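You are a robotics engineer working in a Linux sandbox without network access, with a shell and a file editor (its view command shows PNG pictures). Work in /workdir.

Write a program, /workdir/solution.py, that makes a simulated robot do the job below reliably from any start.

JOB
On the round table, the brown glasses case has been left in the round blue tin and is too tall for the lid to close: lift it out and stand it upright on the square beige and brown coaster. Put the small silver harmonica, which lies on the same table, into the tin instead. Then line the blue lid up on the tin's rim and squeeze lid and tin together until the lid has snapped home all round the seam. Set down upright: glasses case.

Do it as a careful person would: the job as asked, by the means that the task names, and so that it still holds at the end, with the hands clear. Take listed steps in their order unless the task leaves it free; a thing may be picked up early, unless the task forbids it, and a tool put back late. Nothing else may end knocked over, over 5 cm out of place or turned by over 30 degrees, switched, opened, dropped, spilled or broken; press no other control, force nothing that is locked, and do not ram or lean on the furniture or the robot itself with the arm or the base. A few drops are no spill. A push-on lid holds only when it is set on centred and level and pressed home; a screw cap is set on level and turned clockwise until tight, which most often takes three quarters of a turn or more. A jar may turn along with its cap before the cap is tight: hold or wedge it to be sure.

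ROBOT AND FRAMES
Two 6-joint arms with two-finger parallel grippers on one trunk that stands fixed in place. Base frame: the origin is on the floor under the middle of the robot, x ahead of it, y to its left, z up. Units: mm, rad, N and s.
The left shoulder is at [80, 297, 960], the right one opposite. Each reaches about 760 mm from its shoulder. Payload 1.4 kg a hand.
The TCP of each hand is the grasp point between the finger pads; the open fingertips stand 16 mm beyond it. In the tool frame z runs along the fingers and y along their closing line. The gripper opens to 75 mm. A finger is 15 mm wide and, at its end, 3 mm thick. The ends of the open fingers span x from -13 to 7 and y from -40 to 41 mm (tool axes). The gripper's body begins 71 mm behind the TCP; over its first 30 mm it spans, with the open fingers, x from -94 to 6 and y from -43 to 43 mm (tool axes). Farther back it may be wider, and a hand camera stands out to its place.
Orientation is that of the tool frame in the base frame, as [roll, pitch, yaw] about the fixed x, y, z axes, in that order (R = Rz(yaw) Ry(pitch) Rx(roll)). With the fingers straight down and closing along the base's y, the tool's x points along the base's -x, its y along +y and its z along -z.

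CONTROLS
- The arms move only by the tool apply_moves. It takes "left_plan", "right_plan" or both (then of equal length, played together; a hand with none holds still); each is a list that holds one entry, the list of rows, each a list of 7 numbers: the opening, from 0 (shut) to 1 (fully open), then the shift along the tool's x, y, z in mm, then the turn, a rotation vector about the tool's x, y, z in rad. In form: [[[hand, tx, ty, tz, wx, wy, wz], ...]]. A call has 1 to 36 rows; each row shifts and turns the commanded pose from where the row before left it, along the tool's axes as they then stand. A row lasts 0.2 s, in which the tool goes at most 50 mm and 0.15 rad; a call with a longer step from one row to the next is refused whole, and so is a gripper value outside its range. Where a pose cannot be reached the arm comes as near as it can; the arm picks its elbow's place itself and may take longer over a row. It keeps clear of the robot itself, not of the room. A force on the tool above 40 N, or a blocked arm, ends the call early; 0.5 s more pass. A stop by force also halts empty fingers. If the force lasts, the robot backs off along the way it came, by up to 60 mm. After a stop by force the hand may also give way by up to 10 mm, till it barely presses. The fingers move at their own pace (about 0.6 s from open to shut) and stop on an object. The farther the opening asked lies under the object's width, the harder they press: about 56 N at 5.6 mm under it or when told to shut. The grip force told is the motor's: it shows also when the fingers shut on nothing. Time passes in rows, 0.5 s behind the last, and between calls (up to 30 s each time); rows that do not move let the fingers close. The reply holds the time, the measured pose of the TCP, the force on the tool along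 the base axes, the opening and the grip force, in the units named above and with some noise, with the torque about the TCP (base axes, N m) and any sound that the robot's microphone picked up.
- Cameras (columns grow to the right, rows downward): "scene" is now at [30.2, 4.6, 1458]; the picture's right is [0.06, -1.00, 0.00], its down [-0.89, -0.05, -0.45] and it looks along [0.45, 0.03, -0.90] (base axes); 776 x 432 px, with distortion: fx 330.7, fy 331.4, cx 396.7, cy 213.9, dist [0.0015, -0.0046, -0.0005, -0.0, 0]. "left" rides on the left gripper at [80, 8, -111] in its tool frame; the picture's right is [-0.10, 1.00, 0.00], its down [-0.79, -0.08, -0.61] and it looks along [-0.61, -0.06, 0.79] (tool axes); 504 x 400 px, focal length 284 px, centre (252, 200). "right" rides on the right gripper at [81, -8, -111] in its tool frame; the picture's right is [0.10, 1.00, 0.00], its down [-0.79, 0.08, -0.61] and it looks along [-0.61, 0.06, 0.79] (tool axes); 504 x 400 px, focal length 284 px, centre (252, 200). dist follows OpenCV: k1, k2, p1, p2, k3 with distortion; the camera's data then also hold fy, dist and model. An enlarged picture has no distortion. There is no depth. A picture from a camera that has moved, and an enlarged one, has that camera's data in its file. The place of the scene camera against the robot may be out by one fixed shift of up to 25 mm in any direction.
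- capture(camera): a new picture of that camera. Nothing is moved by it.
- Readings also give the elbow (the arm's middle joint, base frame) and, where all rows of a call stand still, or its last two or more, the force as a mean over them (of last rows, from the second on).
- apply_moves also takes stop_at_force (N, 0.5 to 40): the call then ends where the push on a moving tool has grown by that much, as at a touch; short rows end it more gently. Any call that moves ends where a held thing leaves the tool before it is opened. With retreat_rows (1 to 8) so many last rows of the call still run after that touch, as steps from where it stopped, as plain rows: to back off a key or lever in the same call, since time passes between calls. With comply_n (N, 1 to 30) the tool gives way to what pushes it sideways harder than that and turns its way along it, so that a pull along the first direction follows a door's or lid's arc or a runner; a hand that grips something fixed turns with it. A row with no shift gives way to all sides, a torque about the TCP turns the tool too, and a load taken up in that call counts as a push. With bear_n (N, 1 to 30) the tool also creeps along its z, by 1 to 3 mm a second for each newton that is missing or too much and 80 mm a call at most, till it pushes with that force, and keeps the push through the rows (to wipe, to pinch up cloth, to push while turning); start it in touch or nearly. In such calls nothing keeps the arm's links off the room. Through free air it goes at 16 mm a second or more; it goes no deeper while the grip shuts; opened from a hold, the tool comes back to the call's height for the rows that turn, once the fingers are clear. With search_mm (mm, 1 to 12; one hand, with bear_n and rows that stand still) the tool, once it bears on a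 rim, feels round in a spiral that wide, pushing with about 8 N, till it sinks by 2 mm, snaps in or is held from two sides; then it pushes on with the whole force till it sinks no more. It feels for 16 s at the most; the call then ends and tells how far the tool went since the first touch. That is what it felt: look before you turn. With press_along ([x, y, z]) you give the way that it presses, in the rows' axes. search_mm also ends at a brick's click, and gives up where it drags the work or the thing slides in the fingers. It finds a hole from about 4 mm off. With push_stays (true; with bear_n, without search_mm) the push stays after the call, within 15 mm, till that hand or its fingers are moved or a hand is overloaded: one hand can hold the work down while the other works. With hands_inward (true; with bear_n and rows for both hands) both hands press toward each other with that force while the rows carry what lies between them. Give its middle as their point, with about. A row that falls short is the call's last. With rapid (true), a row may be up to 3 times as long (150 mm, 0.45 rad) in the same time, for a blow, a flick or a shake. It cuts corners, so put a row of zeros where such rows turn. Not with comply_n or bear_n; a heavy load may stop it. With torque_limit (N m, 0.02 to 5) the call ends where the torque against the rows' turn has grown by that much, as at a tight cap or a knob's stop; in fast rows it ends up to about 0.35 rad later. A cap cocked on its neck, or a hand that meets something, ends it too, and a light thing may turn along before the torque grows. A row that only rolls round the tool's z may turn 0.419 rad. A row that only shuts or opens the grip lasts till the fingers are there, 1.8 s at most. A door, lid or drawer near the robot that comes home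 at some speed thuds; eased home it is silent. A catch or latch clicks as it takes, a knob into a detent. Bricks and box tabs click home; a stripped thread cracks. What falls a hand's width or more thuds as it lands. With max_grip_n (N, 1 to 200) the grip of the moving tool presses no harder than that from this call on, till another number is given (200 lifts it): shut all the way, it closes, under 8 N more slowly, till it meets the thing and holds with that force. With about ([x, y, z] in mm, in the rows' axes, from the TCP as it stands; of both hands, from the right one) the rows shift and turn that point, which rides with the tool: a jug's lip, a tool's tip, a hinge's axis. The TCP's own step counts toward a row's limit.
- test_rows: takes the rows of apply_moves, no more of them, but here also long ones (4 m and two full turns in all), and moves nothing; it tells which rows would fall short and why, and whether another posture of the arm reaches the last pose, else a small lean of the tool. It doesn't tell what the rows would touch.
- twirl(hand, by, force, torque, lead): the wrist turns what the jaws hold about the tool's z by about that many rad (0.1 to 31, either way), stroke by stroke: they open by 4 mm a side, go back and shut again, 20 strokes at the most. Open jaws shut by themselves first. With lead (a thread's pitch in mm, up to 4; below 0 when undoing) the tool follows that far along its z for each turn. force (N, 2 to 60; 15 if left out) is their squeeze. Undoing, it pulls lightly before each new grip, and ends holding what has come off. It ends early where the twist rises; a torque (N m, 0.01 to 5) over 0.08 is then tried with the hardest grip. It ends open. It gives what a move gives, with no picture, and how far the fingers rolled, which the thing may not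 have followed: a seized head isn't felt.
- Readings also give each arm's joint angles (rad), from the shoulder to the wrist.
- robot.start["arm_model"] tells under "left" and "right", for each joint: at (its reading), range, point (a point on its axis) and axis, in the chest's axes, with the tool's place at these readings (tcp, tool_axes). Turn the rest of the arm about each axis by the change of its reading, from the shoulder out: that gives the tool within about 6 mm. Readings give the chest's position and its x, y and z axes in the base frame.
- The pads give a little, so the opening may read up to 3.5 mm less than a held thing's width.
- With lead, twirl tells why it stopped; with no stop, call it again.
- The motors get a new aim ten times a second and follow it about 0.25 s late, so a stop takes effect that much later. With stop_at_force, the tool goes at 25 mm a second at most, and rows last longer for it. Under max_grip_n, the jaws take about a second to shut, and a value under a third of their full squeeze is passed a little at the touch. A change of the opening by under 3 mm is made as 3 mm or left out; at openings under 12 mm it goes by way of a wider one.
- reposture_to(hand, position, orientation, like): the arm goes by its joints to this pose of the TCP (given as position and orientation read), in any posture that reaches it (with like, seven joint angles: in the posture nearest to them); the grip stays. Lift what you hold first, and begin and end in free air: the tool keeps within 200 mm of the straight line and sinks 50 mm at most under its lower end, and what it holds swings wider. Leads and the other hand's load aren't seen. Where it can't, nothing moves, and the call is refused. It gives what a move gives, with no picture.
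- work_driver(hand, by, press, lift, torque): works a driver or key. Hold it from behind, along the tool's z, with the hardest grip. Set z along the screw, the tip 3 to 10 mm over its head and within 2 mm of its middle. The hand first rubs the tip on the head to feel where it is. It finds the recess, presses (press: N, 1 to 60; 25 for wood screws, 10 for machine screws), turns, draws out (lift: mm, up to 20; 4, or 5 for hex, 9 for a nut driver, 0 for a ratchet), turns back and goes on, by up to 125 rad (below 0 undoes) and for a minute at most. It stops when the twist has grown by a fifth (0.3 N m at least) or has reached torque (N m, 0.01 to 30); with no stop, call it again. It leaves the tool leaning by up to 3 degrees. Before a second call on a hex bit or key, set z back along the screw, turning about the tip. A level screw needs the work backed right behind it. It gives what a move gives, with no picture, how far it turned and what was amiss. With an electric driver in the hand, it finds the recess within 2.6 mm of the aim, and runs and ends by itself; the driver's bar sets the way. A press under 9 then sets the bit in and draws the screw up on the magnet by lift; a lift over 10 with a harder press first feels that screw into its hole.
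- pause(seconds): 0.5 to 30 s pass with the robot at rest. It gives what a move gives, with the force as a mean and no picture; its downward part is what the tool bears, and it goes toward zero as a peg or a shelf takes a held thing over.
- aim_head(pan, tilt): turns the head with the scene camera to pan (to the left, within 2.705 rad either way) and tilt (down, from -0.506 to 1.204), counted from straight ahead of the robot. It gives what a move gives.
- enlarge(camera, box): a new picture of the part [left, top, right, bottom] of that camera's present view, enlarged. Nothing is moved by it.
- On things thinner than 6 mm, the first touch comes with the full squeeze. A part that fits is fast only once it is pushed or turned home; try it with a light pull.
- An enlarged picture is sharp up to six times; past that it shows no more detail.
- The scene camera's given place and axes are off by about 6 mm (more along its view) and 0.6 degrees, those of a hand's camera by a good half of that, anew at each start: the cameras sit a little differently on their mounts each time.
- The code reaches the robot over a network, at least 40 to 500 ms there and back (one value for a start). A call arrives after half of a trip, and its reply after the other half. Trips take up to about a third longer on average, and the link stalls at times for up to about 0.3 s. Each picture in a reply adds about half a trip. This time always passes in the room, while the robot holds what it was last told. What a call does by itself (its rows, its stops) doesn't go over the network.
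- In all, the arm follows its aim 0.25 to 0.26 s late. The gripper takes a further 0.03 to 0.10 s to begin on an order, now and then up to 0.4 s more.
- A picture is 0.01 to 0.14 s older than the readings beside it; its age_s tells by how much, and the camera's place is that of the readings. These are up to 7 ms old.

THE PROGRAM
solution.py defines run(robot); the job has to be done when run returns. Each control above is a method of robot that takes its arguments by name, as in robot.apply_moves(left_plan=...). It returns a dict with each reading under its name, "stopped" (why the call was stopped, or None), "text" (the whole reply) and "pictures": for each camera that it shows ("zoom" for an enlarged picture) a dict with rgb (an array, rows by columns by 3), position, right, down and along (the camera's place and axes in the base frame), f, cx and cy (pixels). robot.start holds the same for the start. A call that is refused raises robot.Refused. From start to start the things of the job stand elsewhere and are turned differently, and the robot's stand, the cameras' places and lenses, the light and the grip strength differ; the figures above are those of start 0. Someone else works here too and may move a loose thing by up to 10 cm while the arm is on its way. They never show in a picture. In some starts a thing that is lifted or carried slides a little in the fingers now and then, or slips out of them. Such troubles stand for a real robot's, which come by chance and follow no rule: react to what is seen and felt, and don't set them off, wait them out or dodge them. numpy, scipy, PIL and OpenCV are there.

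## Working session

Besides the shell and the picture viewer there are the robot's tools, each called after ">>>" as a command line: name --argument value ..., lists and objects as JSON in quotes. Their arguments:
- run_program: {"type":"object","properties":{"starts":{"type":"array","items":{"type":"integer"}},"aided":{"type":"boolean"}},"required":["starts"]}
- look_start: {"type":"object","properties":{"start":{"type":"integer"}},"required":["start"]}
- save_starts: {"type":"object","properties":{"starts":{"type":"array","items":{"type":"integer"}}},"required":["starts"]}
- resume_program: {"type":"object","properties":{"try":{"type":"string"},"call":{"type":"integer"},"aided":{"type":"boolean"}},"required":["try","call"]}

Start 0 reads:
time_s: 0.0
left_position: [298.9, 256.8, 935.9]
left_orientation: [-3.142, -0.004, -3.142]
left_contact_force: [0.0, 0.2, 0.3]
left_moment: [0.0, 0.02, 0.04]
left_finger_gap: 75.1
left_grasp_force: 0.1
left_joint angles: [0.152, 0.073, 0.0, 1.927, 1.145, 1.571, 0.152]
left_elbow: [98.9, 293.6, 1223.0]
right_position: [271.7, -11.3, 938.0]
right_orientation: [3.126, -0.002, -3.136]
right_contact_force: [0.3, 0.5, -0.3]
right_moment: [0.01, 0.01, 0.01]
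right_finger_gap: 75.1
right_grasp_force: 0.0
right_joint angles: [0.841, 0.436, 0.0, 1.457, 1.236, 1.56, 0.838]
right_elbow: [147.8, -202.0, 1199.1]
chest position: [-0.2, -0.0, 959.9]
chest axes: [[1.0, 0.0004, 0.0], [-0.0004, 1.0, 0.0], [0.0, 0.0, 1.0]]
head pan, tilt: [0.061, 1.108]
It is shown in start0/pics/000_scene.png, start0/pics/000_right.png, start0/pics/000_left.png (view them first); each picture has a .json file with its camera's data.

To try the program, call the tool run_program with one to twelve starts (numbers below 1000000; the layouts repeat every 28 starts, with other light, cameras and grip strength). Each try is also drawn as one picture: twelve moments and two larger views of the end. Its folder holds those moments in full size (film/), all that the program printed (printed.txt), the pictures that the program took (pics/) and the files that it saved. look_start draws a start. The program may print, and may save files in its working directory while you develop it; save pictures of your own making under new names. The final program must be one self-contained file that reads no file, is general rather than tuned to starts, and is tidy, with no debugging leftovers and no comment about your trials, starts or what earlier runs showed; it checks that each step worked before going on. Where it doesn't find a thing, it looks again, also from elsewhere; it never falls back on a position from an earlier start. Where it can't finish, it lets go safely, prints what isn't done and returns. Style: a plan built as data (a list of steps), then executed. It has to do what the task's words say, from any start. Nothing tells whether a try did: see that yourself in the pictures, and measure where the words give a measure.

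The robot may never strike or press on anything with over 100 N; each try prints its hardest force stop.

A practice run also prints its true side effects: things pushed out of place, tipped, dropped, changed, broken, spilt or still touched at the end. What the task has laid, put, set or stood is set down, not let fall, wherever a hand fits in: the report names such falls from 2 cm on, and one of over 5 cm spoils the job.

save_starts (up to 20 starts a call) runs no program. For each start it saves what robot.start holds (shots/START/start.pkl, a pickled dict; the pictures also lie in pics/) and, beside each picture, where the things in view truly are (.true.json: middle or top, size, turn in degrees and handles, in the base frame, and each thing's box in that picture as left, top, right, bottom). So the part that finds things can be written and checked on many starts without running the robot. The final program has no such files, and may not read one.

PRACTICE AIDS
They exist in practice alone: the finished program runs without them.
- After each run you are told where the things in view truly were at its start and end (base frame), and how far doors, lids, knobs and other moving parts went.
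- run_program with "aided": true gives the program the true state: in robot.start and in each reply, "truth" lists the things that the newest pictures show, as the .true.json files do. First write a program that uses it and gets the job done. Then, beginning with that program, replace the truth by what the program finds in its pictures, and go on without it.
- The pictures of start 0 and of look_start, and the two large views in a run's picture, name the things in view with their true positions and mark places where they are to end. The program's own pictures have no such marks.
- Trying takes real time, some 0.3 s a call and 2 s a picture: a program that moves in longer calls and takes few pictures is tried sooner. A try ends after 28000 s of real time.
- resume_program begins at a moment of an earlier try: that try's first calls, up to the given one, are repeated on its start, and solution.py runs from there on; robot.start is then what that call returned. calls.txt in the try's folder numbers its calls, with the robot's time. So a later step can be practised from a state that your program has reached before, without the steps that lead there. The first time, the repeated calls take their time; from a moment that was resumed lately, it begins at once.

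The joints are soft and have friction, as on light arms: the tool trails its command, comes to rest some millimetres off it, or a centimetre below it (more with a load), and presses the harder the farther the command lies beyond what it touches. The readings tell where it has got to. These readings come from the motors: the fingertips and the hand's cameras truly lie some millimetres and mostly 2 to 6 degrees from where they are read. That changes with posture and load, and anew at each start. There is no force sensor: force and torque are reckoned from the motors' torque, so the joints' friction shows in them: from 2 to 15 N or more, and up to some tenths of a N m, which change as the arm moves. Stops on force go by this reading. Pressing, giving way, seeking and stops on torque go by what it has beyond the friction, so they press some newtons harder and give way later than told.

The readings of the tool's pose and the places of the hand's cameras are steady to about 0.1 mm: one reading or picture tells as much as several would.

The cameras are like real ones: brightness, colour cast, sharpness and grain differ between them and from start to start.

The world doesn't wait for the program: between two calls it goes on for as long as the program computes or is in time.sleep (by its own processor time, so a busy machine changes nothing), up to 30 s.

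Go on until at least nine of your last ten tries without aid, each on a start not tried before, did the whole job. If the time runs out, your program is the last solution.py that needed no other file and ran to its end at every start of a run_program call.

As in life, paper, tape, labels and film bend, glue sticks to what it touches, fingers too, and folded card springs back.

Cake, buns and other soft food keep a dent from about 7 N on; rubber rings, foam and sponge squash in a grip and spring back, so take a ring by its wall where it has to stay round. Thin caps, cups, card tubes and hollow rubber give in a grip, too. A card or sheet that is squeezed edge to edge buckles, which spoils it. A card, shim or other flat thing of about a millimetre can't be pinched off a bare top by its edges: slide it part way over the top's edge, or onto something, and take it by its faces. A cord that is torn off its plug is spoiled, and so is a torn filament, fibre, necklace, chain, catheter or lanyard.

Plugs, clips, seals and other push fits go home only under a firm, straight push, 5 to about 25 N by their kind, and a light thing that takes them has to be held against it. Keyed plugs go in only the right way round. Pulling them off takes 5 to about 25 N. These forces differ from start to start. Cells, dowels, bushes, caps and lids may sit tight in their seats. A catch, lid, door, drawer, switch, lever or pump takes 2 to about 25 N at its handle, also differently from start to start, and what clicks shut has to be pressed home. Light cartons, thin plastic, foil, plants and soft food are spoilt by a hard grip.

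```bash
cd /workdir && ls -laR . | head -50 && cat start0/pics/*.json && nproc && python3 -c "import cv2, scipy, numpy; print(cv2.__version__, scipy.__version__, numpy.__version__)"
```

```text
.:
total 16
drwxr-xr-x  4 agent agent 4096 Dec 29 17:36 .
drwxr-xr-x 22 root  root  4096 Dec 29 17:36 ..
drwxr-xr-x  2 agent agent 4096 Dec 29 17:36 pics
drwxr-xr-x  3 agent agent 4096 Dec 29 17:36 start0

./pics:
total 8
drwxr-xr-x 2 agent agent 4096 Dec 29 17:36 .
drwxr-xr-x 4 agent agent 4096 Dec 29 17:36 ..

./start0:
total 12
drwxr-xr-x 3 agent agent 4096 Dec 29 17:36 .
drwxr-xr-x 4 agent agent 4096 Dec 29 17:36 ..
drwxr-xr-x 2 agent agent 4096 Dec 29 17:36 pics

./start0/pics:
total 1116
drwxr-xr-x 2 agent agent   4096 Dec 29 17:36 .
drwxr-xr-x 3 agent agent   4096 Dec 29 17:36 ..
-rw-r--r-- 1 agent agent    197 Jan  1  1970 000_left.json
-rw-r--r-- 1 agent agent 333001 Jan  1  1970 000_left.png
-rw-r--r-- 1 agent agent    194 Jan  1  1970 000_right.json
-rw-r--r-- 1 agent agent 286225 Jan  1  1970 000_right.png
-rw-r--r-- 1 agent agent    269 Jan  1  1970 000_scene.json
-rw-r--r-- 1 agent agent 496941 Jan  1  1970 000_scene.png
{"position": [218.5, 265.0, 1046.5], "right": [0.0982, 0.9952, -0.0003], "down": [0.788, -0.0776, 0.6108], "along": [0.6077, -0.0602, -0.7918], "f": 284.0, "cx": 252.0, "cy": 200.0, "age_s": 0.119}{"position": [189.9, -22.1, 1047.9], "right": [-0.1015, 0.9948, 0.015], "down": [0.7866, 0.0709, 0.6133], "along": [0.609, 0.0741, -0.7896], "f": 284.0, "cx": 252.0, "cy": 200.0, "age_s": 0.098}{"position": [30.2, 4.6, 1458.0], "right": [0.0609, -0.9981, 0.0], "down": [-0.8933, -0.0545, -0.4461], "along": [0.4453, 0.0272, -0.895], "f": 330.7, "cx": 396.7, "cy": 213.9, "fy": 331.4, "dist": [0.0015, -0.0046, -0.0005, -0.0, 0], "model": "radial", "age_s": 0.096}2
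4.12.0 1.16.1 2.3.5
```

View /workdir/start0/pics/000_scene.png

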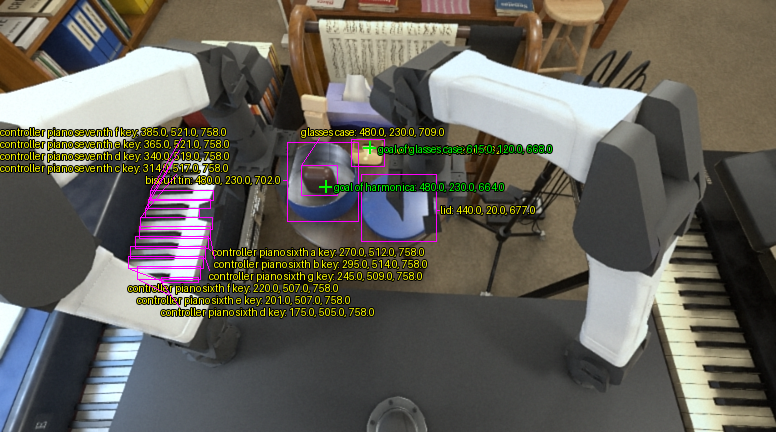

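View /workdir/start0/pics/000_right.png

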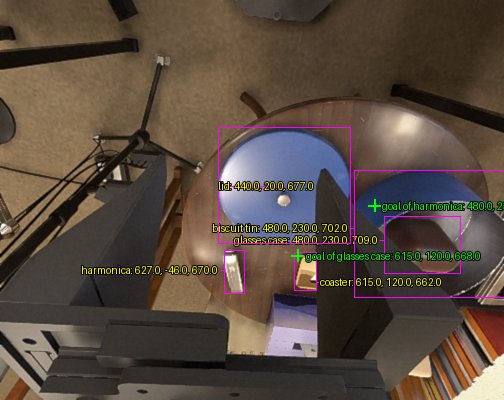

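View /workdir/start0/pics/000_left.png

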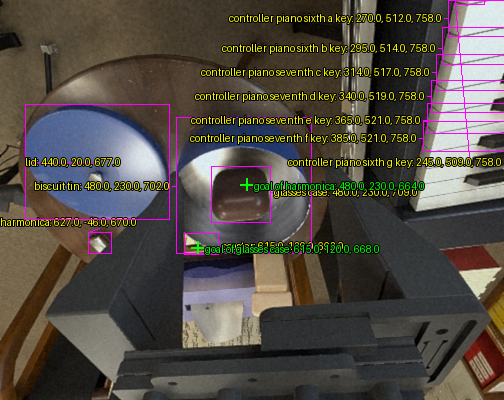

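>>> save_starts --starts '[0,1,2,3,4,5,6,7,8,9,10,11,12,13,14,15,16,17,18,19]'

```text
shots/0: start.pkl, pics/000_scene.true.json, pics/000_right.true.json, pics/000_left.true.json
shots/1: start.pkl, pics/000_scene.true.json, pics/000_right.true.json, pics/000_left.true.json
shots/2: start.pkl, pics/000_scene.true.json, pics/000_right.true.json, pics/000_left.true.json
shots/3: start.pkl, pics/000_scene.true.json, pics/000_right.true.json, pics/000_left.true.json
shots/4: start.pkl, pics/000_scene.true.json, pics/000_right.true.json, pics/000_left.true.json
shots/5: start.pkl, pics/000_scene.true.json, pics/000_right.true.json, pics/000_left.true.json
shots/6: start.pkl, pics/000_scene.true.json, pics/000_right.true.json, pics/000_left.true.json
shots/7: start.pkl, pics/000_scene.true.json, pics/000_right.true.json, pics/000_left.true.json
shots/8: start.pkl, pics/000_scene.true.json, pics/000_right.true.json, pics/000_left.true.json
shots/9: start.pkl, pics/000_scene.true.json, pics/000_right.true.json, pics/000_left.true.json
shots/10: start.pkl, pics/000_scene.true.json, pics/000_right.true.json, pics/000_left.true.json
shots/11: start.pkl, pics/000_scene.true.json, pics/000_right.true.json, pics/000_left.true.json
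shots/12: start.pkl, pics/000_scene.true.json, pics/000_right.true.json, pics/000_left.true.json
shots/13: start.pkl, pics/000_scene.true.json, pics/000_right.true.json, pics/000_left.true.json
shots/14: start.pkl, pics/000_scene.true.json, pics/000_right.true.json, pics/000_left.true.json
shots/15: start.pkl, pics/000_scene.true.json, pics/000_right.true.json, pics/000_left.true.json
shots/16: start.pkl, pics/000_scene.true.json, pics/000_right.true.json, pics/000_left.true.json
shots/17: start.pkl, pics/000_scene.true.json, pics/000_right.true.json, pics/000_left.true.json
shots/18: start.pkl, pics/000_scene.true.json, pics/000_right.true.json, pics/000_left.true.json
shots/19: start.pkl, pics/000_scene.true.json, pics/000_right.true.json, pics/000_left.true.json
```

>>> save_starts --starts '[20,21,22,23,24,25,26,27]'

```text
shots/20: start.pkl, pics/000_scene.true.json, pics/000_right.true.json, pics/000_left.true.json
shots/21: start.pkl, pics/000_scene.true.json, pics/000_right.true.json, pics/000_left.true.json
shots/22: start.pkl, pics/000_scene.true.json, pics/000_right.true.json, pics/000_left.true.json
shots/23: start.pkl, pics/000_scene.true.json, pics/000_right.true.json, pics/000_left.true.json
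shots/24: start.pkl, pics/000_scene.true.json, pics/000_right.true.json, pics/000_left.true.json
shots/25: start.pkl, pics/000_scene.true.json, pics/000_right.true.json, pics/000_left.true.json
shots/26: start.pkl, pics/000_scene.true.json, pics/000_right.true.json, pics/000_left.true.json
shots/27: start.pkl, pics/000_scene.true.json, pics/000_right.true.json, pics/000_left.true.json
```

```bash
cd /workdir && ls shots/0 shots/0/pics && cat shots/0/pics/000_scene.true.json && python3 -c "
import pickle
s=pickle.load(open('shots/0/start.pkl','rb'))
for k,v in s.items():
    if k=='pictures':
        for c,p in v.items(): print(c,{a:(b if a!='rgb' else b.shape) for a,b in p.items()})
    else: print(k,repr(v))
"
```

```text
shots/0:
pics
start.pkl

shots/0/pics:
000_left.json
000_left.png
000_left.true.json
000_right.json
000_right.png
000_right.true.json
000_scene.json
000_scene.png
000_scene.true.json
{"time_s": 0.0, "things": [{"name": "glasses case", "centre": [480.0, 230.0, 709.0], "size": [76.0, 44.0, 90.0], "yaw": 90.0, "tilt": 0, "foot_top_z": [664.0, 754.0], "box": [301, 165, 337, 195]}, {"name": "coaster", "centre": [615.0, 120.0, 662.0], "size": [94.0, 94.0, 5.0], "yaw": 90.0, "tilt": 0, "foot_top_z": [660.0, 665.0], "box": [351, 139, 384, 166]}, {"name": "harmonica", "centre": [627.0, -46.0, 670.0], "size": [102.0, 28.0, 21.0], "yaw": -169.0, "tilt": 0, "foot_top_z": [660.0, 681.0]}, {"name": "biscuit tin", "top": [480.0, 230.0, 664.0], "size": [143.0, 143.0], "yaw": 90.0}, {"name": "biscuit tin", "centre": [480.0, 230.0, 702.0], "size": [196.0, 196.0, 85.0], "yaw": 90.0, "tilt": 0, "foot_top_z": [660.0, 745.0], "box": [287, 142, 358, 221]}, {"name": "lid", "centre": [440.0, 20.0, 677.0], "size": [202.0, 202.0, 34.0], "yaw": 90.0, "tilt": 0, "foot_top_z": [660.0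, 694.0], "handles": [[440.0, 20.0, 689.0]], "box": [361, 174, 436, 241]}, {"name": "controller piano sixth a key", "centre": [270.0, 512.0, 758.0], "handles": [[273.0, 472.0, 768.0]], "moves": "slides", "axis": [0.0, 0.0, -1.0], "now": -0.0, "shut_open": [0.0, 10.0], "box": [135, 236, 208, 248]}, {"name": "controller piano sixth b key", "centre": [295.0, 514.0, 758.0], "handles": [[296.0, 474.0, 768.0]], "moves": "slides", "axis": [0.0, 0.0, -1.0], "now": -0.0, "shut_open": [0.0, 10.0], "box": [139, 226, 210, 238]}, {"name": "controller piano sixth g key", "centre": [245.0, 509.0, 758.0], "handles": [[249.0, 470.0, 768.0]], "moves": "slides", "axis": [0.0, 0.0, -1.0], "now": -0.0, "shut_open": [0.0, 10.0], "box": [130, 246, 205, 258]}, {"name": "controller piano seventh c key", "centre": [314.0, 517.0, 758.0], "handles": [[320.0, 476.0, 768.0]], "moves": "slides", "axis": [0.0, 0.0, -1.0], "now": -0.0, "shut_open": [0.0, 10.0], "box": [140, 217, 212, 229]}, {"name": "controller piano sixth f key", "centre": [220.0, 507.0, 758.0], "handles": [[226.0, 468.0, 768.0]], "moves": "slides", "axis": [0.0, 0.0, -1.0], "now": -0.0, "shut_open": [0.0, 10.0], "box": [128, 256, 203, 268]}, {"name": "controller piano seventh d key", "centre": [340.0, 519.0, 758.0], "handles": [[343.0, 478.0, 768.0]], "moves": "slides", "axis": [0.0, 0.0, -1.0], "now": -0.0, "shut_open": [0.0, 10.0], "box": [145, 208, 199, 217]}, {"name": "controller piano sixth e key", "centre": [201.0, 507.0, 758.0], "handles": [[202.0, 466.0, 768.0]], "moves": "slides", "axis": [0.0, 0.0, -1.0], "now": -0.0, "shut_open": [0.0, 10.0], "box": [137, 266, 200, 279]}, {"name": "controller piano seventh e key", "centre": [365.0, 521.0, 758.0], "handles": [[367.0, 481.0, 768.0]], "moves": "slides", "axis": [0.0, 0.0, -1.0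], "now": -0.0, "shut_open": [0.0, 10.0], "box": [148, 199, 210, 208]}, {"name": "controller piano sixth d key", "centre": [175.0, 505.0, 758.0], "handles": [[179.0, 464.0, 768.0]], "moves": "slides", "axis": [0.0, 0.0, -1.0], "now": -0.0, "shut_open": [0.0, 10.0], "box": [161, 277, 198, 282]}, {"name": "controller piano seventh f key", "centre": [385.0, 521.0, 758.0], "handles": [[390.0, 483.0, 768.0]], "moves": "slides", "axis": [0.0, 0.0, -1.0], "now": -0.0, "shut_open": [0.0, 10.0], "box": [150, 190, 213, 200]}]}stopped None
text 'time_s: 0.0\nleft_position: [298.9, 256.8, 935.9]\nleft_orientation: [-3.142, -0.004, -3.142]\nleft_contact_force: [0.0, 0.2, 0.3]\nleft_moment: [0.0, 0.02, 0.04]\nleft_finger_gap: 75.1\nleft_grasp_force: 0.1\nleft_joint angles: [0.152, 0.073, 0.0, 1.927, 1.145, 1.571, 0.152]\nleft_elbow: [98.9, 293.6, 1223.0]\nright_position: [271.7, -11.3, 938.0]\nright_orientation: [3.126, -0.002, -3.136]\nright_contact_force: [0.3, 0.5, -0.3]\nright_moment: [0.01, 0.01, 0.01]\nright_finger_gap: 75.1\nright_grasp_force: 0.0\nright_joint angles: [0.841, 0.436, 0.0, 1.457, 1.236, 1.56, 0.838]\nright_elbow: [147.8, -202.0, 1199.1]\nchest position: [-0.2, -0.0, 959.9]\nchest axes: [[1.0, 0.0004, 0.0], [-0.0004, 1.0, 0.0], [0.0, 0.0, 1.0]]\nhead pan, tilt: [0.061, 1.108]'
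time_s 0.0
left_position [298.9, 256.8, 935.9]
left_orientation [-3.142, -0.004, -3.142]
left_contact_force [0.0, 0.2, 0.3]
left_moment [0.0, 0.02, 0.04]
left_finger_gap 75.1
left_grasp_force 0.1
left_joint angles [0.152, 0.073, 0.0, 1.927, 1.145, 1.571, 0.152]
left_elbow [98.9, 293.6, 1223.0]
right_position [271.7, -11.3, 938.0]
right_orientation [3.126, -0.002, -3.136]
right_contact_force [0.3, 0.5, -0.3]
right_moment [0.01, 0.01, 0.01]
right_finger_gap 75.1
right_grasp_force 0.0
right_joint angles [0.841, 0.436, 0.0, 1.457, 1.236, 1.56, 0.838]
right_elbow [147.8, -202.0, 1199.1]
chest position [-0.2, -0.0, 959.9]
chest axes [[1.0, 0.0004, 0.0], [-0.0004, 1.0, 0.0], [0.0, 0.0, 1.0]]
head pan, tilt [0.061, 1.108]
scene {'position': array([  30.2,    4.6, 1458. ]), 'right': array([ 0.0609, -0.9981,  0.    ]), 'down': array([-0.8933, -0.0545, -0.4461]), 'along': array([ 0.4453,  0.0272, -0.895 ]), 'f': 330.7, 'cx': 396.7, 'cy': 213.9, 'fy': 331.4, 'dist': array([ 0.0015, -0.0046, -0.0005, -0.    ,  0.    ]), 'model': 'radial', 'age_s': 0.096, 'rgb': (432, 776, 3)}
right {'position': array([ 189.9,  -22.1, 1047.9]), 'right': array([-0.1015,  0.9948,  0.015 ]), 'down': array([0.7866, 0.0709, 0.6133]), 'along': array([ 0.609 ,  0.0741, -0.7896]), 'f': 284.0, 'cx': 252.0, 'cy': 200.0, 'age_s': 0.098, 'rgb': (400, 504, 3)}
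left {'position': array([ 218.5,  265. , 1046.5]), 'right': array([ 9.820e-02,  9.952e-01, -3.000e-04]), 'down': array([ 0.788 , -0.0776,  0.6108]), 'along': array([ 0.6077, -0.0602, -0.7918]), 'f': 284.0, 'cx': 252.0, 'cy': 200.0, 'age_s': 0.119, 'rgb': (400, 504, 3)}
arm_model {'left': {'at': [0.15202, 0.07295, 0.0, 1.92632, 1.14529, 1.5708, 0.15202], 'range': [[-2.58309, 3.01942], [-1.53589, 2.05949], [0.0, 0.0], [0.03491, 3.05433], [-1.53589, 1.53589], [0.03491, 3.10669], [-2.05949, 2.05949]], 'point': [[60.0, 300.0, -40.9], [79.8, 296.9, 0.0], [79.8, 296.9, 0.0], [98.8, 294.0, 263.3], [343.7, 256.5, 216.1], [382.5, 250.6, 141.9], [343.4, 256.6, 106.8]], 'axis': [[0.0, 0.0, -1.0], [0.1514, 0.9885, 0.0], [0.0, 0.0, 0.0], [0.1514, 0.9885, 0.0], [0.1514, 0.9885, 0.0], [0.9885, -0.1514, -0.0031], [0.003, -0.0005, 1.0]], 'slides': [False, False, False, False, False, False, False], 'tcp': [299.0, 256.7, -24.1], 'tool_axes': [[-1.0, 0.0, 0.003], [0.0, 1.0, 0.0005], [-0.003, 0.0005, -1.0]]}, 'right': {'at': [0.84125, 0.4372, 0.0, 1.4577, 1.23622, 1.55963, 0.83723], 'range': [[-2.58309, 3.01942], [-1.53589, 2.05949], [0.0, 0.0], [0.03491, 3.05433], [-1.53589, 1.53589], [0.03491, 3.10669], [-2.05949, 2.05949]], 'point': [[60.0, -300.0, -40.9], [73.3, -285.1, 0.0], [73.3, -285.1, 0.0], [147.8, -201.8, 239.2], [315.3, -14.4, 218.1], [342.2, 15.6, 144.5], [315.8, -13.3, 108.8]], 'axis': [[0.0, 0.0, 1.0], [-0.7455, 0.6665, 0.0], [0.0, 0.0, 0.0], [-0.7455, 0.6665, 0.0], [-0.7455, 0.6665, 0.0], [-0.6665, -0.7455, -0.0106], [-0.0013, 0.0154, -0.9999]], 'slides': [False, False, False, False, False, False, False], 'tcp': [271.6, -11.4, -22.2], 'tool_axes': [[-1.0, -0.0041, 0.0013], [-0.0041, 0.9999, 0.0154], [-0.0013, 0.0154, -0.9999]]}}
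```

```bash
cd /workdir && cat > tab.py <<'E'
import json,pickle,glob
for s in range(28):
    T={}
    for c in ('scene','left','right'):
        for t in json.load(open(f'shots/{s}/pics/000_{c}.true.json'))['things']:
            if 'key' in t['name']: continue
            T[t['name']+('_top' if 'top' in t else '')]=t
    st=pickle.load(open(f'shots/{s}/start.pkl','rb'))
    print(s, 'L',st['left_position'],'R',st['right_position'],st['head pan, tilt'], st['scene']['position'])
    for k,t in T.items():
        print('    ',k,t.get('centre',t.get('top')),t.get('size'),t.get('yaw'),t.get('foot_top_z'),t.get('handles',''))
E
python3 tab.py
```

```text
Traceback (most recent call last):
  File "/workdir/tab.py", line 9, in <module>
    print(s, 'L',st['left_position'],'R',st['right_position'],st['head pan, tilt'], st['scene']['position'])
                                                                                    ~~^^^^^^^^^
KeyError: 'scene'
```

```bash
cd /workdir && cat > mont.py <<'E'
import pickle,numpy as np,cv2
for k in range(0,28,6):
    ims=[]
    for s in range(k,k+6):
        if s<28:
            st=pickle.load(open(f'shots/{s}/start.pkl','rb'))
            im=st['scene']['rgb'].copy()
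            cv2.putText(im,str(s),(5,25),0,0.8,(255,255,0),2)
        else: im=np.zeros_like(im)
        ims.append(im)
    M=np.vstack([np.hstack(ims[i:i+2]) for i in (0,2,4)])
    cv2.imwrite(f'pics/m{k}.png',M[:,:,::-1])
E
python3 mont.py
```

```text
Traceback (most recent call last):
  File "/workdir/mont.py", line 7, in <module>
    im=st['scene']['rgb'].copy()
       ~~^^^^^^^^^
KeyError: 'scene'
```

```bash
cd /workdir && sed -i "s/st\['scene'\]/st['pictures']['scene']/" tab.py mont.py && python3 tab.py && python3 mont.py
```

```text
0 L [298.9, 256.8, 935.9] R [271.7, -11.3, 938.0] [0.061, 1.108] [  30.2    4.6 1458. ]
     glasses case [480.0, 230.0, 709.0] [76.0, 44.0, 90.0] 90.0 [664.0, 754.0] 
     coaster [615.0, 120.0, 662.0] [94.0, 94.0, 5.0] 90.0 [660.0, 665.0] 
     harmonica [627.0, -46.0, 670.0] [102.0, 28.0, 21.0] -169.0 [660.0, 681.0] 
     biscuit tin_top [480.0, 230.0, 664.0] [143.0, 143.0] 90.0 None 
     biscuit tin [480.0, 230.0, 702.0] [196.0, 196.0, 85.0] 90.0 [660.0, 745.0] 
     lid [440.0, 20.0, 677.0] [202.0, 202.0, 34.0] 90.0 [660.0, 694.0] [[440.0, 20.0, 689.0]]
1 L [317.9, 352.0, 1022.7] R [272.1, -1.3, 937.2] [0.279, 0.988] [  37.9   24.1 1467.8]
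     glasses case [430.0, 280.0, 709.0] [76.0, 44.0, 90.0] 90.0 [664.0, 754.0] 
     coaster [565.0, 170.0, 662.0] [94.0, 94.0, 5.0] 90.0 [660.0, 665.0] 
     harmonica [561.0, 68.0, 670.0] [102.0, 28.0, 21.0] 32.0 [660.0, 681.0] 
     biscuit tin_top [430.0, 280.0, 664.0] [143.0, 143.0] 90.0 None 
     biscuit tin [430.0, 280.0, 702.0] [196.0, 196.0, 85.0] 90.0 [660.0, 745.0] 
     lid [390.0, 70.0, 677.0] [202.0, 202.0, 34.0] 90.0 [660.0, 694.0] [[390.0, 70.0, 689.0]]
2 L [374.4, 402.4, 936.4] R [273.3, -13.2, 937.7] [0.459, 1.004] [  31.1   38.2 1466.5]
     glasses case [380.0, 280.0, 709.0] [76.0, 44.0, 90.0] 90.0 [664.0, 754.0] 
     coaster [515.0, 170.0, 662.0] [94.0, 94.0, 5.0] 90.0 [660.0, 665.0] 
     harmonica [595.0, 17.0, 670.0] [102.0, 28.0, 21.0] 73.0 [660.0, 681.0] 
     biscuit tin_top [380.0, 280.0, 664.0] [143.0, 143.0] 90.0 None 
     biscuit tin [380.0, 280.0, 702.0] [196.0, 196.0, 85.0] 90.0 [660.0, 745.0] 
     lid [340.0, 70.0, 677.0] [202.0, 202.0, 34.0] 90.0 [660.0, 694.0] [[340.0, 70.0, 689.0]]
     stand magnifier [570.0, 310.0, 733.0] [68.0, 49.0, 146.0] 82.0 [660.0, 806.0] 
3 L [322.7, 229.1, 968.7] R [272.0, -12.1, 937.1] [0.152, 0.937] [  44.7   13.9 1472.4]
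     glasses case [430.0, 230.0, 709.0] [76.0, 44.0, 90.0] 90.0 [664.0, 754.0] 
     coaster [565.0, 120.0, 662.0] [94.0, 94.0, 5.0] 90.0 [660.0, 665.0] 
     harmonica [573.0, -48.0, 670.0] [102.0, 28.0, 21.0] -151.0 [660.0, 681.0] 
     biscuit tin_top [430.0, 230.0, 664.0] [143.0, 143.0] 90.0 None 
     biscuit tin [430.0, 230.0, 702.0] [196.0, 196.0, 85.0] 90.0 [660.0, 745.0] 
     lid [390.0, 20.0, 677.0] [202.0, 202.0, 34.0] 90.0 [660.0, 694.0] [[390.0, 20.0, 689.0]]
4 L [383.6, 315.0, 936.2] R [270.9, -36.2, 936.9] [0.408, 0.997] [  33.5   34.5 1467.2]
     glasses case [430.0, 230.0, 709.0] [76.0, 44.0, 90.0] 90.0 [664.0, 754.0] 
     coaster [565.0, 120.0, 662.0] [94.0, 94.0, 5.0] 90.0 [660.0, 665.0] 
     harmonica [596.0, -44.0, 670.0] [102.0, 28.0, 21.0] -2.0 [660.0, 681.0] 
     biscuit tin_top [430.0, 230.0, 664.0] [143.0, 143.0] 90.0 None 
     biscuit tin [430.0, 230.0, 702.0] [196.0, 196.0, 85.0] 90.0 [660.0, 745.0] 
     lid [390.0, 20.0, 677.0] [202.0, 202.0, 34.0] 90.0 [660.0, 694.0] [[390.0, 20.0, 689.0]]
5 L [354.8, 280.0, 974.6] R [271.3, -17.1, 960.6] [0.093, 1.134] [  27.5    6.9 1456.1]
     glasses case [480.0, 280.0, 709.0] [76.0, 44.0, 90.0] 90.0 [664.0, 754.0] 
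     coaster [615.0, 170.0, 662.0] [94.0, 94.0, 5.0] 90.0 [660.0, 665.0] 
     harmonica [677.0, 17.0, 670.0] [102.0, 28.0, 21.0] 60.0 [660.0, 681.0] 
     biscuit tin_top [480.0, 280.0, 664.0] [143.0, 143.0] 90.0 None 
     biscuit tin [480.0, 280.0, 702.0] [196.0, 196.0, 85.0] 90.0 [660.0, 745.0] 
     lid [440.0, 70.0, 677.0] [202.0, 202.0, 34.0] 90.0 [660.0, 694.0] [[440.0, 70.0, 689.0]]
6 L [292.4, 264.7, 998.1] R [267.5, -45.9, 936.9] [-0.099, 1.201] [  20.7   -6.6 1451.4]
     glasses case [430.0, 230.0, 709.0] [76.0, 44.0, 90.0] 90.0 [664.0, 754.0] 
     coaster [565.0, 120.0, 662.0] [94.0, 94.0, 5.0] 90.0 [660.0, 665.0] 
     harmonica [571.0, 3.0, 670.0] [102.0, 28.0, 21.0] -95.0 [660.0, 681.0] 
     biscuit tin_top [430.0, 230.0, 664.0] [143.0, 143.0] 90.0 None 
     biscuit tin [430.0, 230.0, 702.0] [196.0, 196.0, 85.0] 90.0 [660.0, 745.0] 
     lid [390.0, 20.0, 677.0] [202.0, 202.0, 34.0] 90.0 [660.0, 694.0] [[390.0, 20.0, 689.0]]
7 L [321.7, 230.2, 1010.7] R [270.7, -26.0, 937.4] [0.436, 1.002] [  32.1   36.4 1466.6]
     glasses case [430.0, 230.0, 709.0] [76.0, 44.0, 90.0] 90.0 [664.0, 754.0] 
     coaster [565.0, 120.0, 662.0] [94.0, 94.0, 5.0] 90.0 [660.0, 665.0] 
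     harmonica [595.0, -17.0, 670.0] [102.0, 28.0, 21.0] 178.0 [660.0, 681.0] 
     biscuit tin_top [430.0, 230.0, 664.0] [143.0, 143.0] 90.0 None 
     biscuit tin [430.0, 230.0, 702.0] [196.0, 196.0, 85.0] 90.0 [660.0, 745.0] 
     lid [390.0, 20.0, 677.0] [202.0, 202.0, 34.0] 90.0 [660.0, 694.0] [[390.0, 20.0, 689.0]]
8 L [378.4, 368.5, 937.1] R [271.7, -34.0, 936.6] [0.267, 1.124] [  26.2   19.8 1456.8]
     glasses case [480.0, 230.0, 709.0] [76.0, 44.0, 90.0] 90.0 [664.0, 754.0] 
     coaster [615.0, 120.0, 662.0] [94.0, 94.0, 5.0] 90.0 [660.0, 665.0] 
     harmonica [651.0, -31.0, 670.0] [102.0, 28.0, 21.0] -152.0 [660.0, 681.0] 
     biscuit tin_top [480.0, 230.0, 664.0] [143.0, 143.0] 90.0 None 
     biscuit tin [480.0, 230.0, 702.0] [196.0, 196.0, 85.0] 90.0 [660.0, 745.0] 
9 L [316.9, 230.7, 982.5] R [271.8, -2.9, 971.7] [0.405, 0.939] [  38.2   36.1 1472.3]
     glasses case [430.0, 230.0, 709.0] [76.0, 44.0, 90.0] 90.0 [664.0, 754.0] 
     coaster [565.0, 120.0, 662.0] [94.0, 94.0, 5.0] 90.0 [660.0, 665.0] 
     harmonica [534.0, -59.0, 670.0] [102.0, 28.0, 21.0] 75.0 [660.0, 681.0] 
     biscuit tin_top [430.0, 230.0, 664.0] [143.0, 143.0] 90.0 None 
     biscuit tin [430.0, 230.0, 702.0] [196.0, 196.0, 85.0] 90.0 [660.0, 745.0] 
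     lid [390.0, 20.0, 677.0] [202.0, 202.0, 34.0] 90.0 [660.0, 694.0] [[390.0, 20.0, 689.0]]
10 L [314.5, 240.2, 959.9] R [271.8, -16.2, 957.9] [0.756, 1.08] [  11.5   54.2 1460.1]
     glasses case [430.0, 230.0, 709.0] [76.0, 44.0, 90.0] 90.0 [664.0, 754.0] 
     coaster [565.0, 120.0, 662.0] [94.0, 94.0, 5.0] 90.0 [660.0, 665.0] 
     harmonica [549.0, -35.0, 670.0] [102.0, 28.0, 21.0] -70.0 [660.0, 681.0] 
     biscuit tin_top [430.0, 230.0, 664.0] [143.0, 143.0] 90.0 None 
     biscuit tin [430.0, 230.0, 702.0] [196.0, 196.0, 85.0] 90.0 [660.0, 745.0] 
     lid [390.0, 20.0, 677.0] [202.0, 202.0, 34.0] 90.0 [660.0, 694.0] [[390.0, 20.0, 689.0]]
11 L [358.2, 348.0, 959.4] R [273.1, 1.0, 937.3] [0.646, 1.018] [  21.6   51.  1465.3]
     glasses case [380.0, 280.0, 709.0] [76.0, 44.0, 90.0] 90.0 [664.0, 754.0] 
     coaster [515.0, 170.0, 662.0] [94.0, 94.0, 5.0] 90.0 [660.0, 665.0] 
     harmonica [588.0, -6.0, 670.0] [102.0, 28.0, 21.0] 157.0 [660.0, 681.0] 
     biscuit tin_top [380.0, 280.0, 664.0] [143.0, 143.0] 90.0 None 
     biscuit tin [380.0, 280.0, 702.0] [196.0, 196.0, 85.0] 90.0 [660.0, 745.0] 
     lid [340.0, 70.0, 677.0] [202.0, 202.0, 34.0] 90.0 [660.0, 694.0] [[340.0, 70.0, 689.0]]
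     stand magnifier [570.0, 310.0, 733.0] [68.0, 49.0, 146.0] 82.0 [660.0, 806.0] 
12 L [307.8, 295.5, 1023.2] R [271.9, -22.8, 937.5] [0.115, 1.016] [  38.4    9.8 1465.5]
     glasses case [480.0, 230.0, 709.0] [76.0, 44.0, 90.0] 90.0 [664.0, 754.0] 
     coaster [615.0, 120.0, 662.0] [94.0, 94.0, 5.0] 90.0 [660.0, 665.0] 
     harmonica [590.0, -28.0, 670.0] [102.0, 28.0, 21.0] -86.0 [660.0, 681.0] 
     biscuit tin_top [480.0, 230.0, 664.0] [143.0, 143.0] 90.0 None 
     biscuit tin [480.0, 230.0, 702.0] [196.0, 196.0, 85.0] 90.0 [660.0, 745.0] 
     lid [440.0, 20.0, 677.0] [202.0, 202.0, 34.0] 90.0 [660.0, 694.0] [[440.0, 20.0, 689.0]]
13 L [373.7, 332.7, 936.4] R [270.3, -42.4, 936.4] [0.541, 1.037] [  25.2   42.8 1463.8]
     glasses case [480.0, 230.0, 709.0] [76.0, 44.0, 90.0] 90.0 [664.0, 754.0] 
     coaster [615.0, 120.0, 662.0] [94.0, 94.0, 5.0] 90.0 [660.0, 665.0] 
     harmonica [609.0, -67.0, 670.0] [102.0, 28.0, 21.0] -9.0 [660.0, 681.0] 
     biscuit tin_top [480.0, 230.0, 664.0] [143.0, 143.0] 90.0 None 
     biscuit tin [480.0, 230.0, 702.0] [196.0, 196.0, 85.0] 90.0 [660.0, 745.0] 
14 L [295.7, 263.2, 1024.7] R [270.8, -41.1, 936.5] [0.145, 1.089] [  31.4   11.3 1459.5]
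     glasses case [380.0, 230.0, 709.0] [76.0, 44.0, 90.0] 90.0 [664.0, 754.0] 
     coaster [515.0, 120.0, 662.0] [94.0, 94.0, 5.0] 90.0 [660.0, 665.0] 
     harmonica [535.0, -25.0, 670.0] [102.0, 28.0, 21.0] 69.0 [660.0, 681.0] 
     biscuit tin_top [380.0, 230.0, 664.0] [143.0, 143.0] 90.0 None 
     biscuit tin [380.0, 230.0, 702.0] [196.0, 196.0, 85.0] 90.0 [660.0, 745.0] 
     lid [340.0, 20.0, 677.0] [202.0, 202.0, 34.0] 90.0 [660.0, 694.0] [[340.0, 20.0, 689.0]]
15 L [318.9, 231.3, 995.9] R [272.9, -24.1, 936.8] [0.138, 1.145] [  26.1   10.1 1455.3]
     glasses case [430.0, 230.0, 709.0] [76.0, 44.0, 90.0] 90.0 [664.0, 754.0] 
     coaster [565.0, 120.0, 662.0] [94.0, 94.0, 5.0] 90.0 [660.0, 665.0] 
     harmonica [580.0, -68.0, 670.0] [102.0, 28.0, 21.0] 76.0 [660.0, 681.0] 
     biscuit tin_top [430.0, 230.0, 664.0] [143.0, 143.0] 90.0 None 
     biscuit tin [430.0, 230.0, 702.0] [196.0, 196.0, 85.0] 90.0 [660.0, 745.0] 
     lid [390.0, 20.0, 677.0] [202.0, 202.0, 34.0] 90.0 [660.0, 694.0] [[390.0, 20.0, 689.0]]
16 L [319.3, 231.2, 1014.5] R [270.8, -22.0, 986.8] [0.241, 1.182] [  21.    16.5 1452.6]
     glasses case [480.0, 230.0, 709.0] [76.0, 44.0, 90.0] 90.0 [664.0, 754.0] 
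     coaster [615.0, 120.0, 662.0] [94.0, 94.0, 5.0] 90.0 [660.0, 665.0] 
     harmonica [618.0, -40.0, 670.0] [102.0, 28.0, 21.0] -8.0 [660.0, 681.0] 
     biscuit tin_top [480.0, 230.0, 664.0] [143.0, 143.0] 90.0 None 
     biscuit tin [480.0, 230.0, 702.0] [196.0, 196.0, 85.0] 90.0 [660.0, 745.0] 
     lid [440.0, 20.0, 677.0] [202.0, 202.0, 34.0] 90.0 [660.0, 694.0] [[440.0, 20.0, 689.0]]
17 L [281.4, 277.0, 936.0] R [270.8, 33.0, 937.9] [0.716, 1.051] [  15.6   53.6 1462.5]
     glasses case [380.0, 280.0, 709.0] [76.0, 44.0, 90.0] 90.0 [664.0, 754.0] 
     coaster [515.0, 170.0, 662.0] [94.0, 94.0, 5.0] 90.0 [660.0, 665.0] 
     harmonica [550.0, 12.0, 670.0] [102.0, 28.0, 21.0] 165.0 [660.0, 681.0] 
     biscuit tin_top [380.0, 280.0, 664.0] [143.0, 143.0] 90.0 None 
     biscuit tin [380.0, 280.0, 702.0] [196.0, 196.0, 85.0] 90.0 [660.0, 745.0] 
     lid [340.0, 70.0, 677.0] [202.0, 202.0, 34.0] 90.0 [660.0, 694.0] [[340.0, 70.0, 689.0]]
     stand magnifier [570.0, 310.0, 733.0] [68.0, 49.0, 146.0] 82.0 [660.0, 806.0] 
18 L [312.1, 296.0, 1010.2] R [271.3, -11.6, 937.0] [0.169, 1.171] [  23.    11.8 1453.4]
     glasses case [430.0, 230.0, 709.0] [76.0, 44.0, 90.0] 90.0 [664.0, 754.0] 
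     coaster [565.0, 120.0, 662.0] [94.0, 94.0, 5.0] 90.0 [660.0, 665.0] 
     harmonica [534.0, -65.0, 670.0] [102.0, 28.0, 21.0] -72.0 [660.0, 681.0] 
     biscuit tin_top [430.0, 230.0, 664.0] [143.0, 143.0] 90.0 None 
     biscuit tin [430.0, 230.0, 702.0] [196.0, 196.0, 85.0] 90.0 [660.0, 745.0] 
     lid [390.0, 20.0, 677.0] [202.0, 202.0, 34.0] 90.0 [660.0, 694.0] [[390.0, 20.0, 689.0]]
19 L [301.7, 299.1, 936.0] R [272.7, -22.3, 936.7] [0.199, 1.14] [  25.8   14.5 1455.6]
     glasses case [430.0, 280.0, 709.0] [76.0, 44.0, 90.0] 90.0 [664.0, 754.0] 
     coaster [565.0, 170.0, 662.0] [94.0, 94.0, 5.0] 90.0 [660.0, 665.0] 
     harmonica [566.0, 60.0, 670.0] [102.0, 28.0, 21.0] -52.0 [660.0, 681.0] 
     biscuit tin_top [430.0, 280.0, 664.0] [143.0, 143.0] 90.0 None 
     biscuit tin [430.0, 280.0, 702.0] [196.0, 196.0, 85.0] 90.0 [660.0, 745.0] 
     lid [390.0, 70.0, 677.0] [202.0, 202.0, 34.0] 90.0 [660.0, 694.0] [[390.0, 70.0, 689.0]]
20 L [379.7, 277.0, 935.9] R [272.0, -14.5, 962.7] [0.354, 1.145] [  22.1   25.2 1455.3]
     glasses case [430.0, 230.0, 709.0] [76.0, 44.0, 90.0] 90.0 [664.0, 754.0] 
     coaster [565.0, 120.0, 662.0] [94.0, 94.0, 5.0] 90.0 [660.0, 665.0] 
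     harmonica [630.0, -30.0, 670.0] [102.0, 28.0, 21.0] -1.0 [660.0, 681.0] 
     biscuit tin_top [430.0, 230.0, 664.0] [143.0, 143.0] 90.0 None 
     biscuit tin [430.0, 230.0, 702.0] [196.0, 196.0, 85.0] 90.0 [660.0, 745.0] 
     lid [390.0, 20.0, 677.0] [202.0, 202.0, 34.0] 90.0 [660.0, 694.0] [[390.0, 20.0, 689.0]]
     stand magnifier [620.0, 260.0, 733.0] [68.0, 49.0, 146.0] 82.0 [660.0, 806.0] 
21 L [285.9, 272.9, 1017.2] R [272.1, -27.2, 936.9] [-0.215, 0.96] [  41.8  -19.1 1470.4]
     glasses case [480.0, 230.0, 709.0] [76.0, 44.0, 90.0] 90.0 [664.0, 754.0] 
     coaster [615.0, 120.0, 662.0] [94.0, 94.0, 5.0] 90.0 [660.0, 665.0] 
     harmonica [578.0, 7.0, 670.0] [102.0, 28.0, 21.0] 102.0 [660.0, 681.0] 
     biscuit tin_top [480.0, 230.0, 664.0] [143.0, 143.0] 90.0 None 
     biscuit tin [480.0, 230.0, 702.0] [196.0, 196.0, 85.0] 90.0 [660.0, 745.0] 
     lid [440.0, 20.0, 677.0] [202.0, 202.0, 34.0] 90.0 [660.0, 694.0] [[440.0, 20.0, 689.0]]
22 L [325.8, 307.9, 936.8] R [271.8, -12.8, 937.0] [0.269, 1.117] [  26.8   20.  1457.3]
     glasses case [380.0, 230.0, 709.0] [76.0, 44.0, 90.0] 90.0 [664.0, 754.0] 
     coaster [515.0, 120.0, 662.0] [94.0, 94.0, 5.0] 90.0 [660.0, 665.0] 
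     harmonica [592.0, -33.0, 670.0] [102.0, 28.0, 21.0] -112.0 [660.0, 681.0] 
     biscuit tin [380.0, 230.0, 702.0] [196.0, 196.0, 85.0] 90.0 [660.0, 745.0] 
     lid [340.0, 20.0, 677.0] [202.0, 202.0, 34.0] 90.0 [660.0, 694.0] [[340.0, 20.0, 689.0]]
23 L [315.7, 321.4, 970.4] R [271.7, 10.1, 937.7] [0.716, 0.956] [  22.    59.1 1470.6]
     glasses case [430.0, 280.0, 709.0] [76.0, 44.0, 90.0] 90.0 [664.0, 754.0] 
     coaster [565.0, 170.0, 662.0] [94.0, 94.0, 5.0] 90.0 [660.0, 665.0] 
     harmonica [566.0, 77.0, 670.0] [102.0, 28.0, 21.0] -158.0 [660.0, 681.0] 
     biscuit tin_top [430.0, 280.0, 664.0] [143.0, 143.0] 90.0 None 
     biscuit tin [430.0, 280.0, 702.0] [196.0, 196.0, 85.0] 90.0 [660.0, 745.0] 
     lid [390.0, 70.0, 677.0] [202.0, 202.0, 34.0] 90.0 [660.0, 694.0] [[390.0, 70.0, 689.0]]
24 L [293.6, 262.0, 995.4] R [273.3, -13.5, 962.1] [-0.061, 1.192] [  21.8   -4.1 1451.9]
     glasses case [430.0, 230.0, 709.0] [76.0, 44.0, 90.0] 90.0 [664.0, 754.0] 
     coaster [565.0, 120.0, 662.0] [94.0, 94.0, 5.0] 90.0 [660.0, 665.0] 
     harmonica [563.0, 19.0, 670.0] [102.0, 28.0, 21.0] 164.0 [660.0, 681.0] 
     biscuit tin_top [430.0, 230.0, 664.0] [143.0, 143.0] 90.0 None 
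     biscuit tin [430.0, 230.0, 702.0] [196.0, 196.0, 85.0] 90.0 [660.0, 745.0] 
     lid [390.0, 20.0, 677.0] [202.0, 202.0, 34.0] 90.0 [660.0, 694.0] [[390.0, 20.0, 689.0]]
25 L [261.5, 343.1, 1011.5] R [271.4, 36.8, 938.1] [0.822, 1.201] [-2.0000e-01  4.9100e+01  1.4514e+03]
     glasses case [380.0, 280.0, 709.0] [76.0, 44.0, 90.0] 90.0 [664.0, 754.0] 
     coaster [515.0, 170.0, 662.0] [94.0, 94.0, 5.0] 90.0 [660.0, 665.0] 
     harmonica [508.0, 13.0, 670.0] [102.0, 28.0, 21.0] 89.0 [660.0, 681.0] 
     biscuit tin [380.0, 280.0, 702.0] [196.0, 196.0, 85.0] 90.0 [660.0, 745.0] 
     lid [340.0, 70.0, 677.0] [202.0, 202.0, 34.0] 90.0 [660.0, 694.0] [[340.0, 70.0, 689.0]]
26 L [276.3, 282.6, 1008.2] R [272.4, -4.9, 937.0] [0.67, 1.035] [  19.1   51.6 1463.8]
     glasses case [480.0, 280.0, 709.0] [76.0, 44.0, 90.0] 90.0 [664.0, 754.0] 
     coaster [615.0, 170.0, 662.0] [94.0, 94.0, 5.0] 90.0 [660.0, 665.0] 
     harmonica [659.0, 15.0, 670.0] [102.0, 28.0, 21.0] 22.0 [660.0, 681.0] 
     biscuit tin_top [480.0, 280.0, 664.0] [143.0, 143.0] 90.0 None 
     biscuit tin [480.0, 280.0, 702.0] [196.0, 196.0, 85.0] 90.0 [660.0, 745.0] 
     lid [440.0, 70.0, 677.0] [202.0, 202.0, 34.0] 90.0 [660.0, 694.0] [[440.0, 70.0, 689.0]]
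27 L [347.8, 267.7, 937.2] R [271.1, -15.1, 936.1] [0.284, 1.201] [  18.4   18.9 1451.4]
     glasses case [380.0, 230.0, 709.0] [76.0, 44.0, 90.0] 90.0 [664.0, 754.0] 
     coaster [515.0, 120.0, 662.0] [94.0, 94.0, 5.0] 90.0 [660.0, 665.0] 
     harmonica [601.0, -44.0, 670.0] [102.0, 28.0, 21.0] 130.0 [660.0, 681.0] 
     biscuit tin_top [380.0, 230.0, 664.0] [143.0, 143.0] 90.0 None 
     biscuit tin [380.0, 230.0, 702.0] [196.0, 196.0, 85.0] 90.0 [660.0, 745.0] 
     lid [340.0, 20.0, 677.0] [202.0, 202.0, 34.0] 90.0 [660.0, 694.0] [[340.0, 20.0, 689.0]]
     stand magnifier [570.0, 260.0, 733.0] [68.0, 49.0, 146.0] 82.0 [660.0, 806.0] 
```

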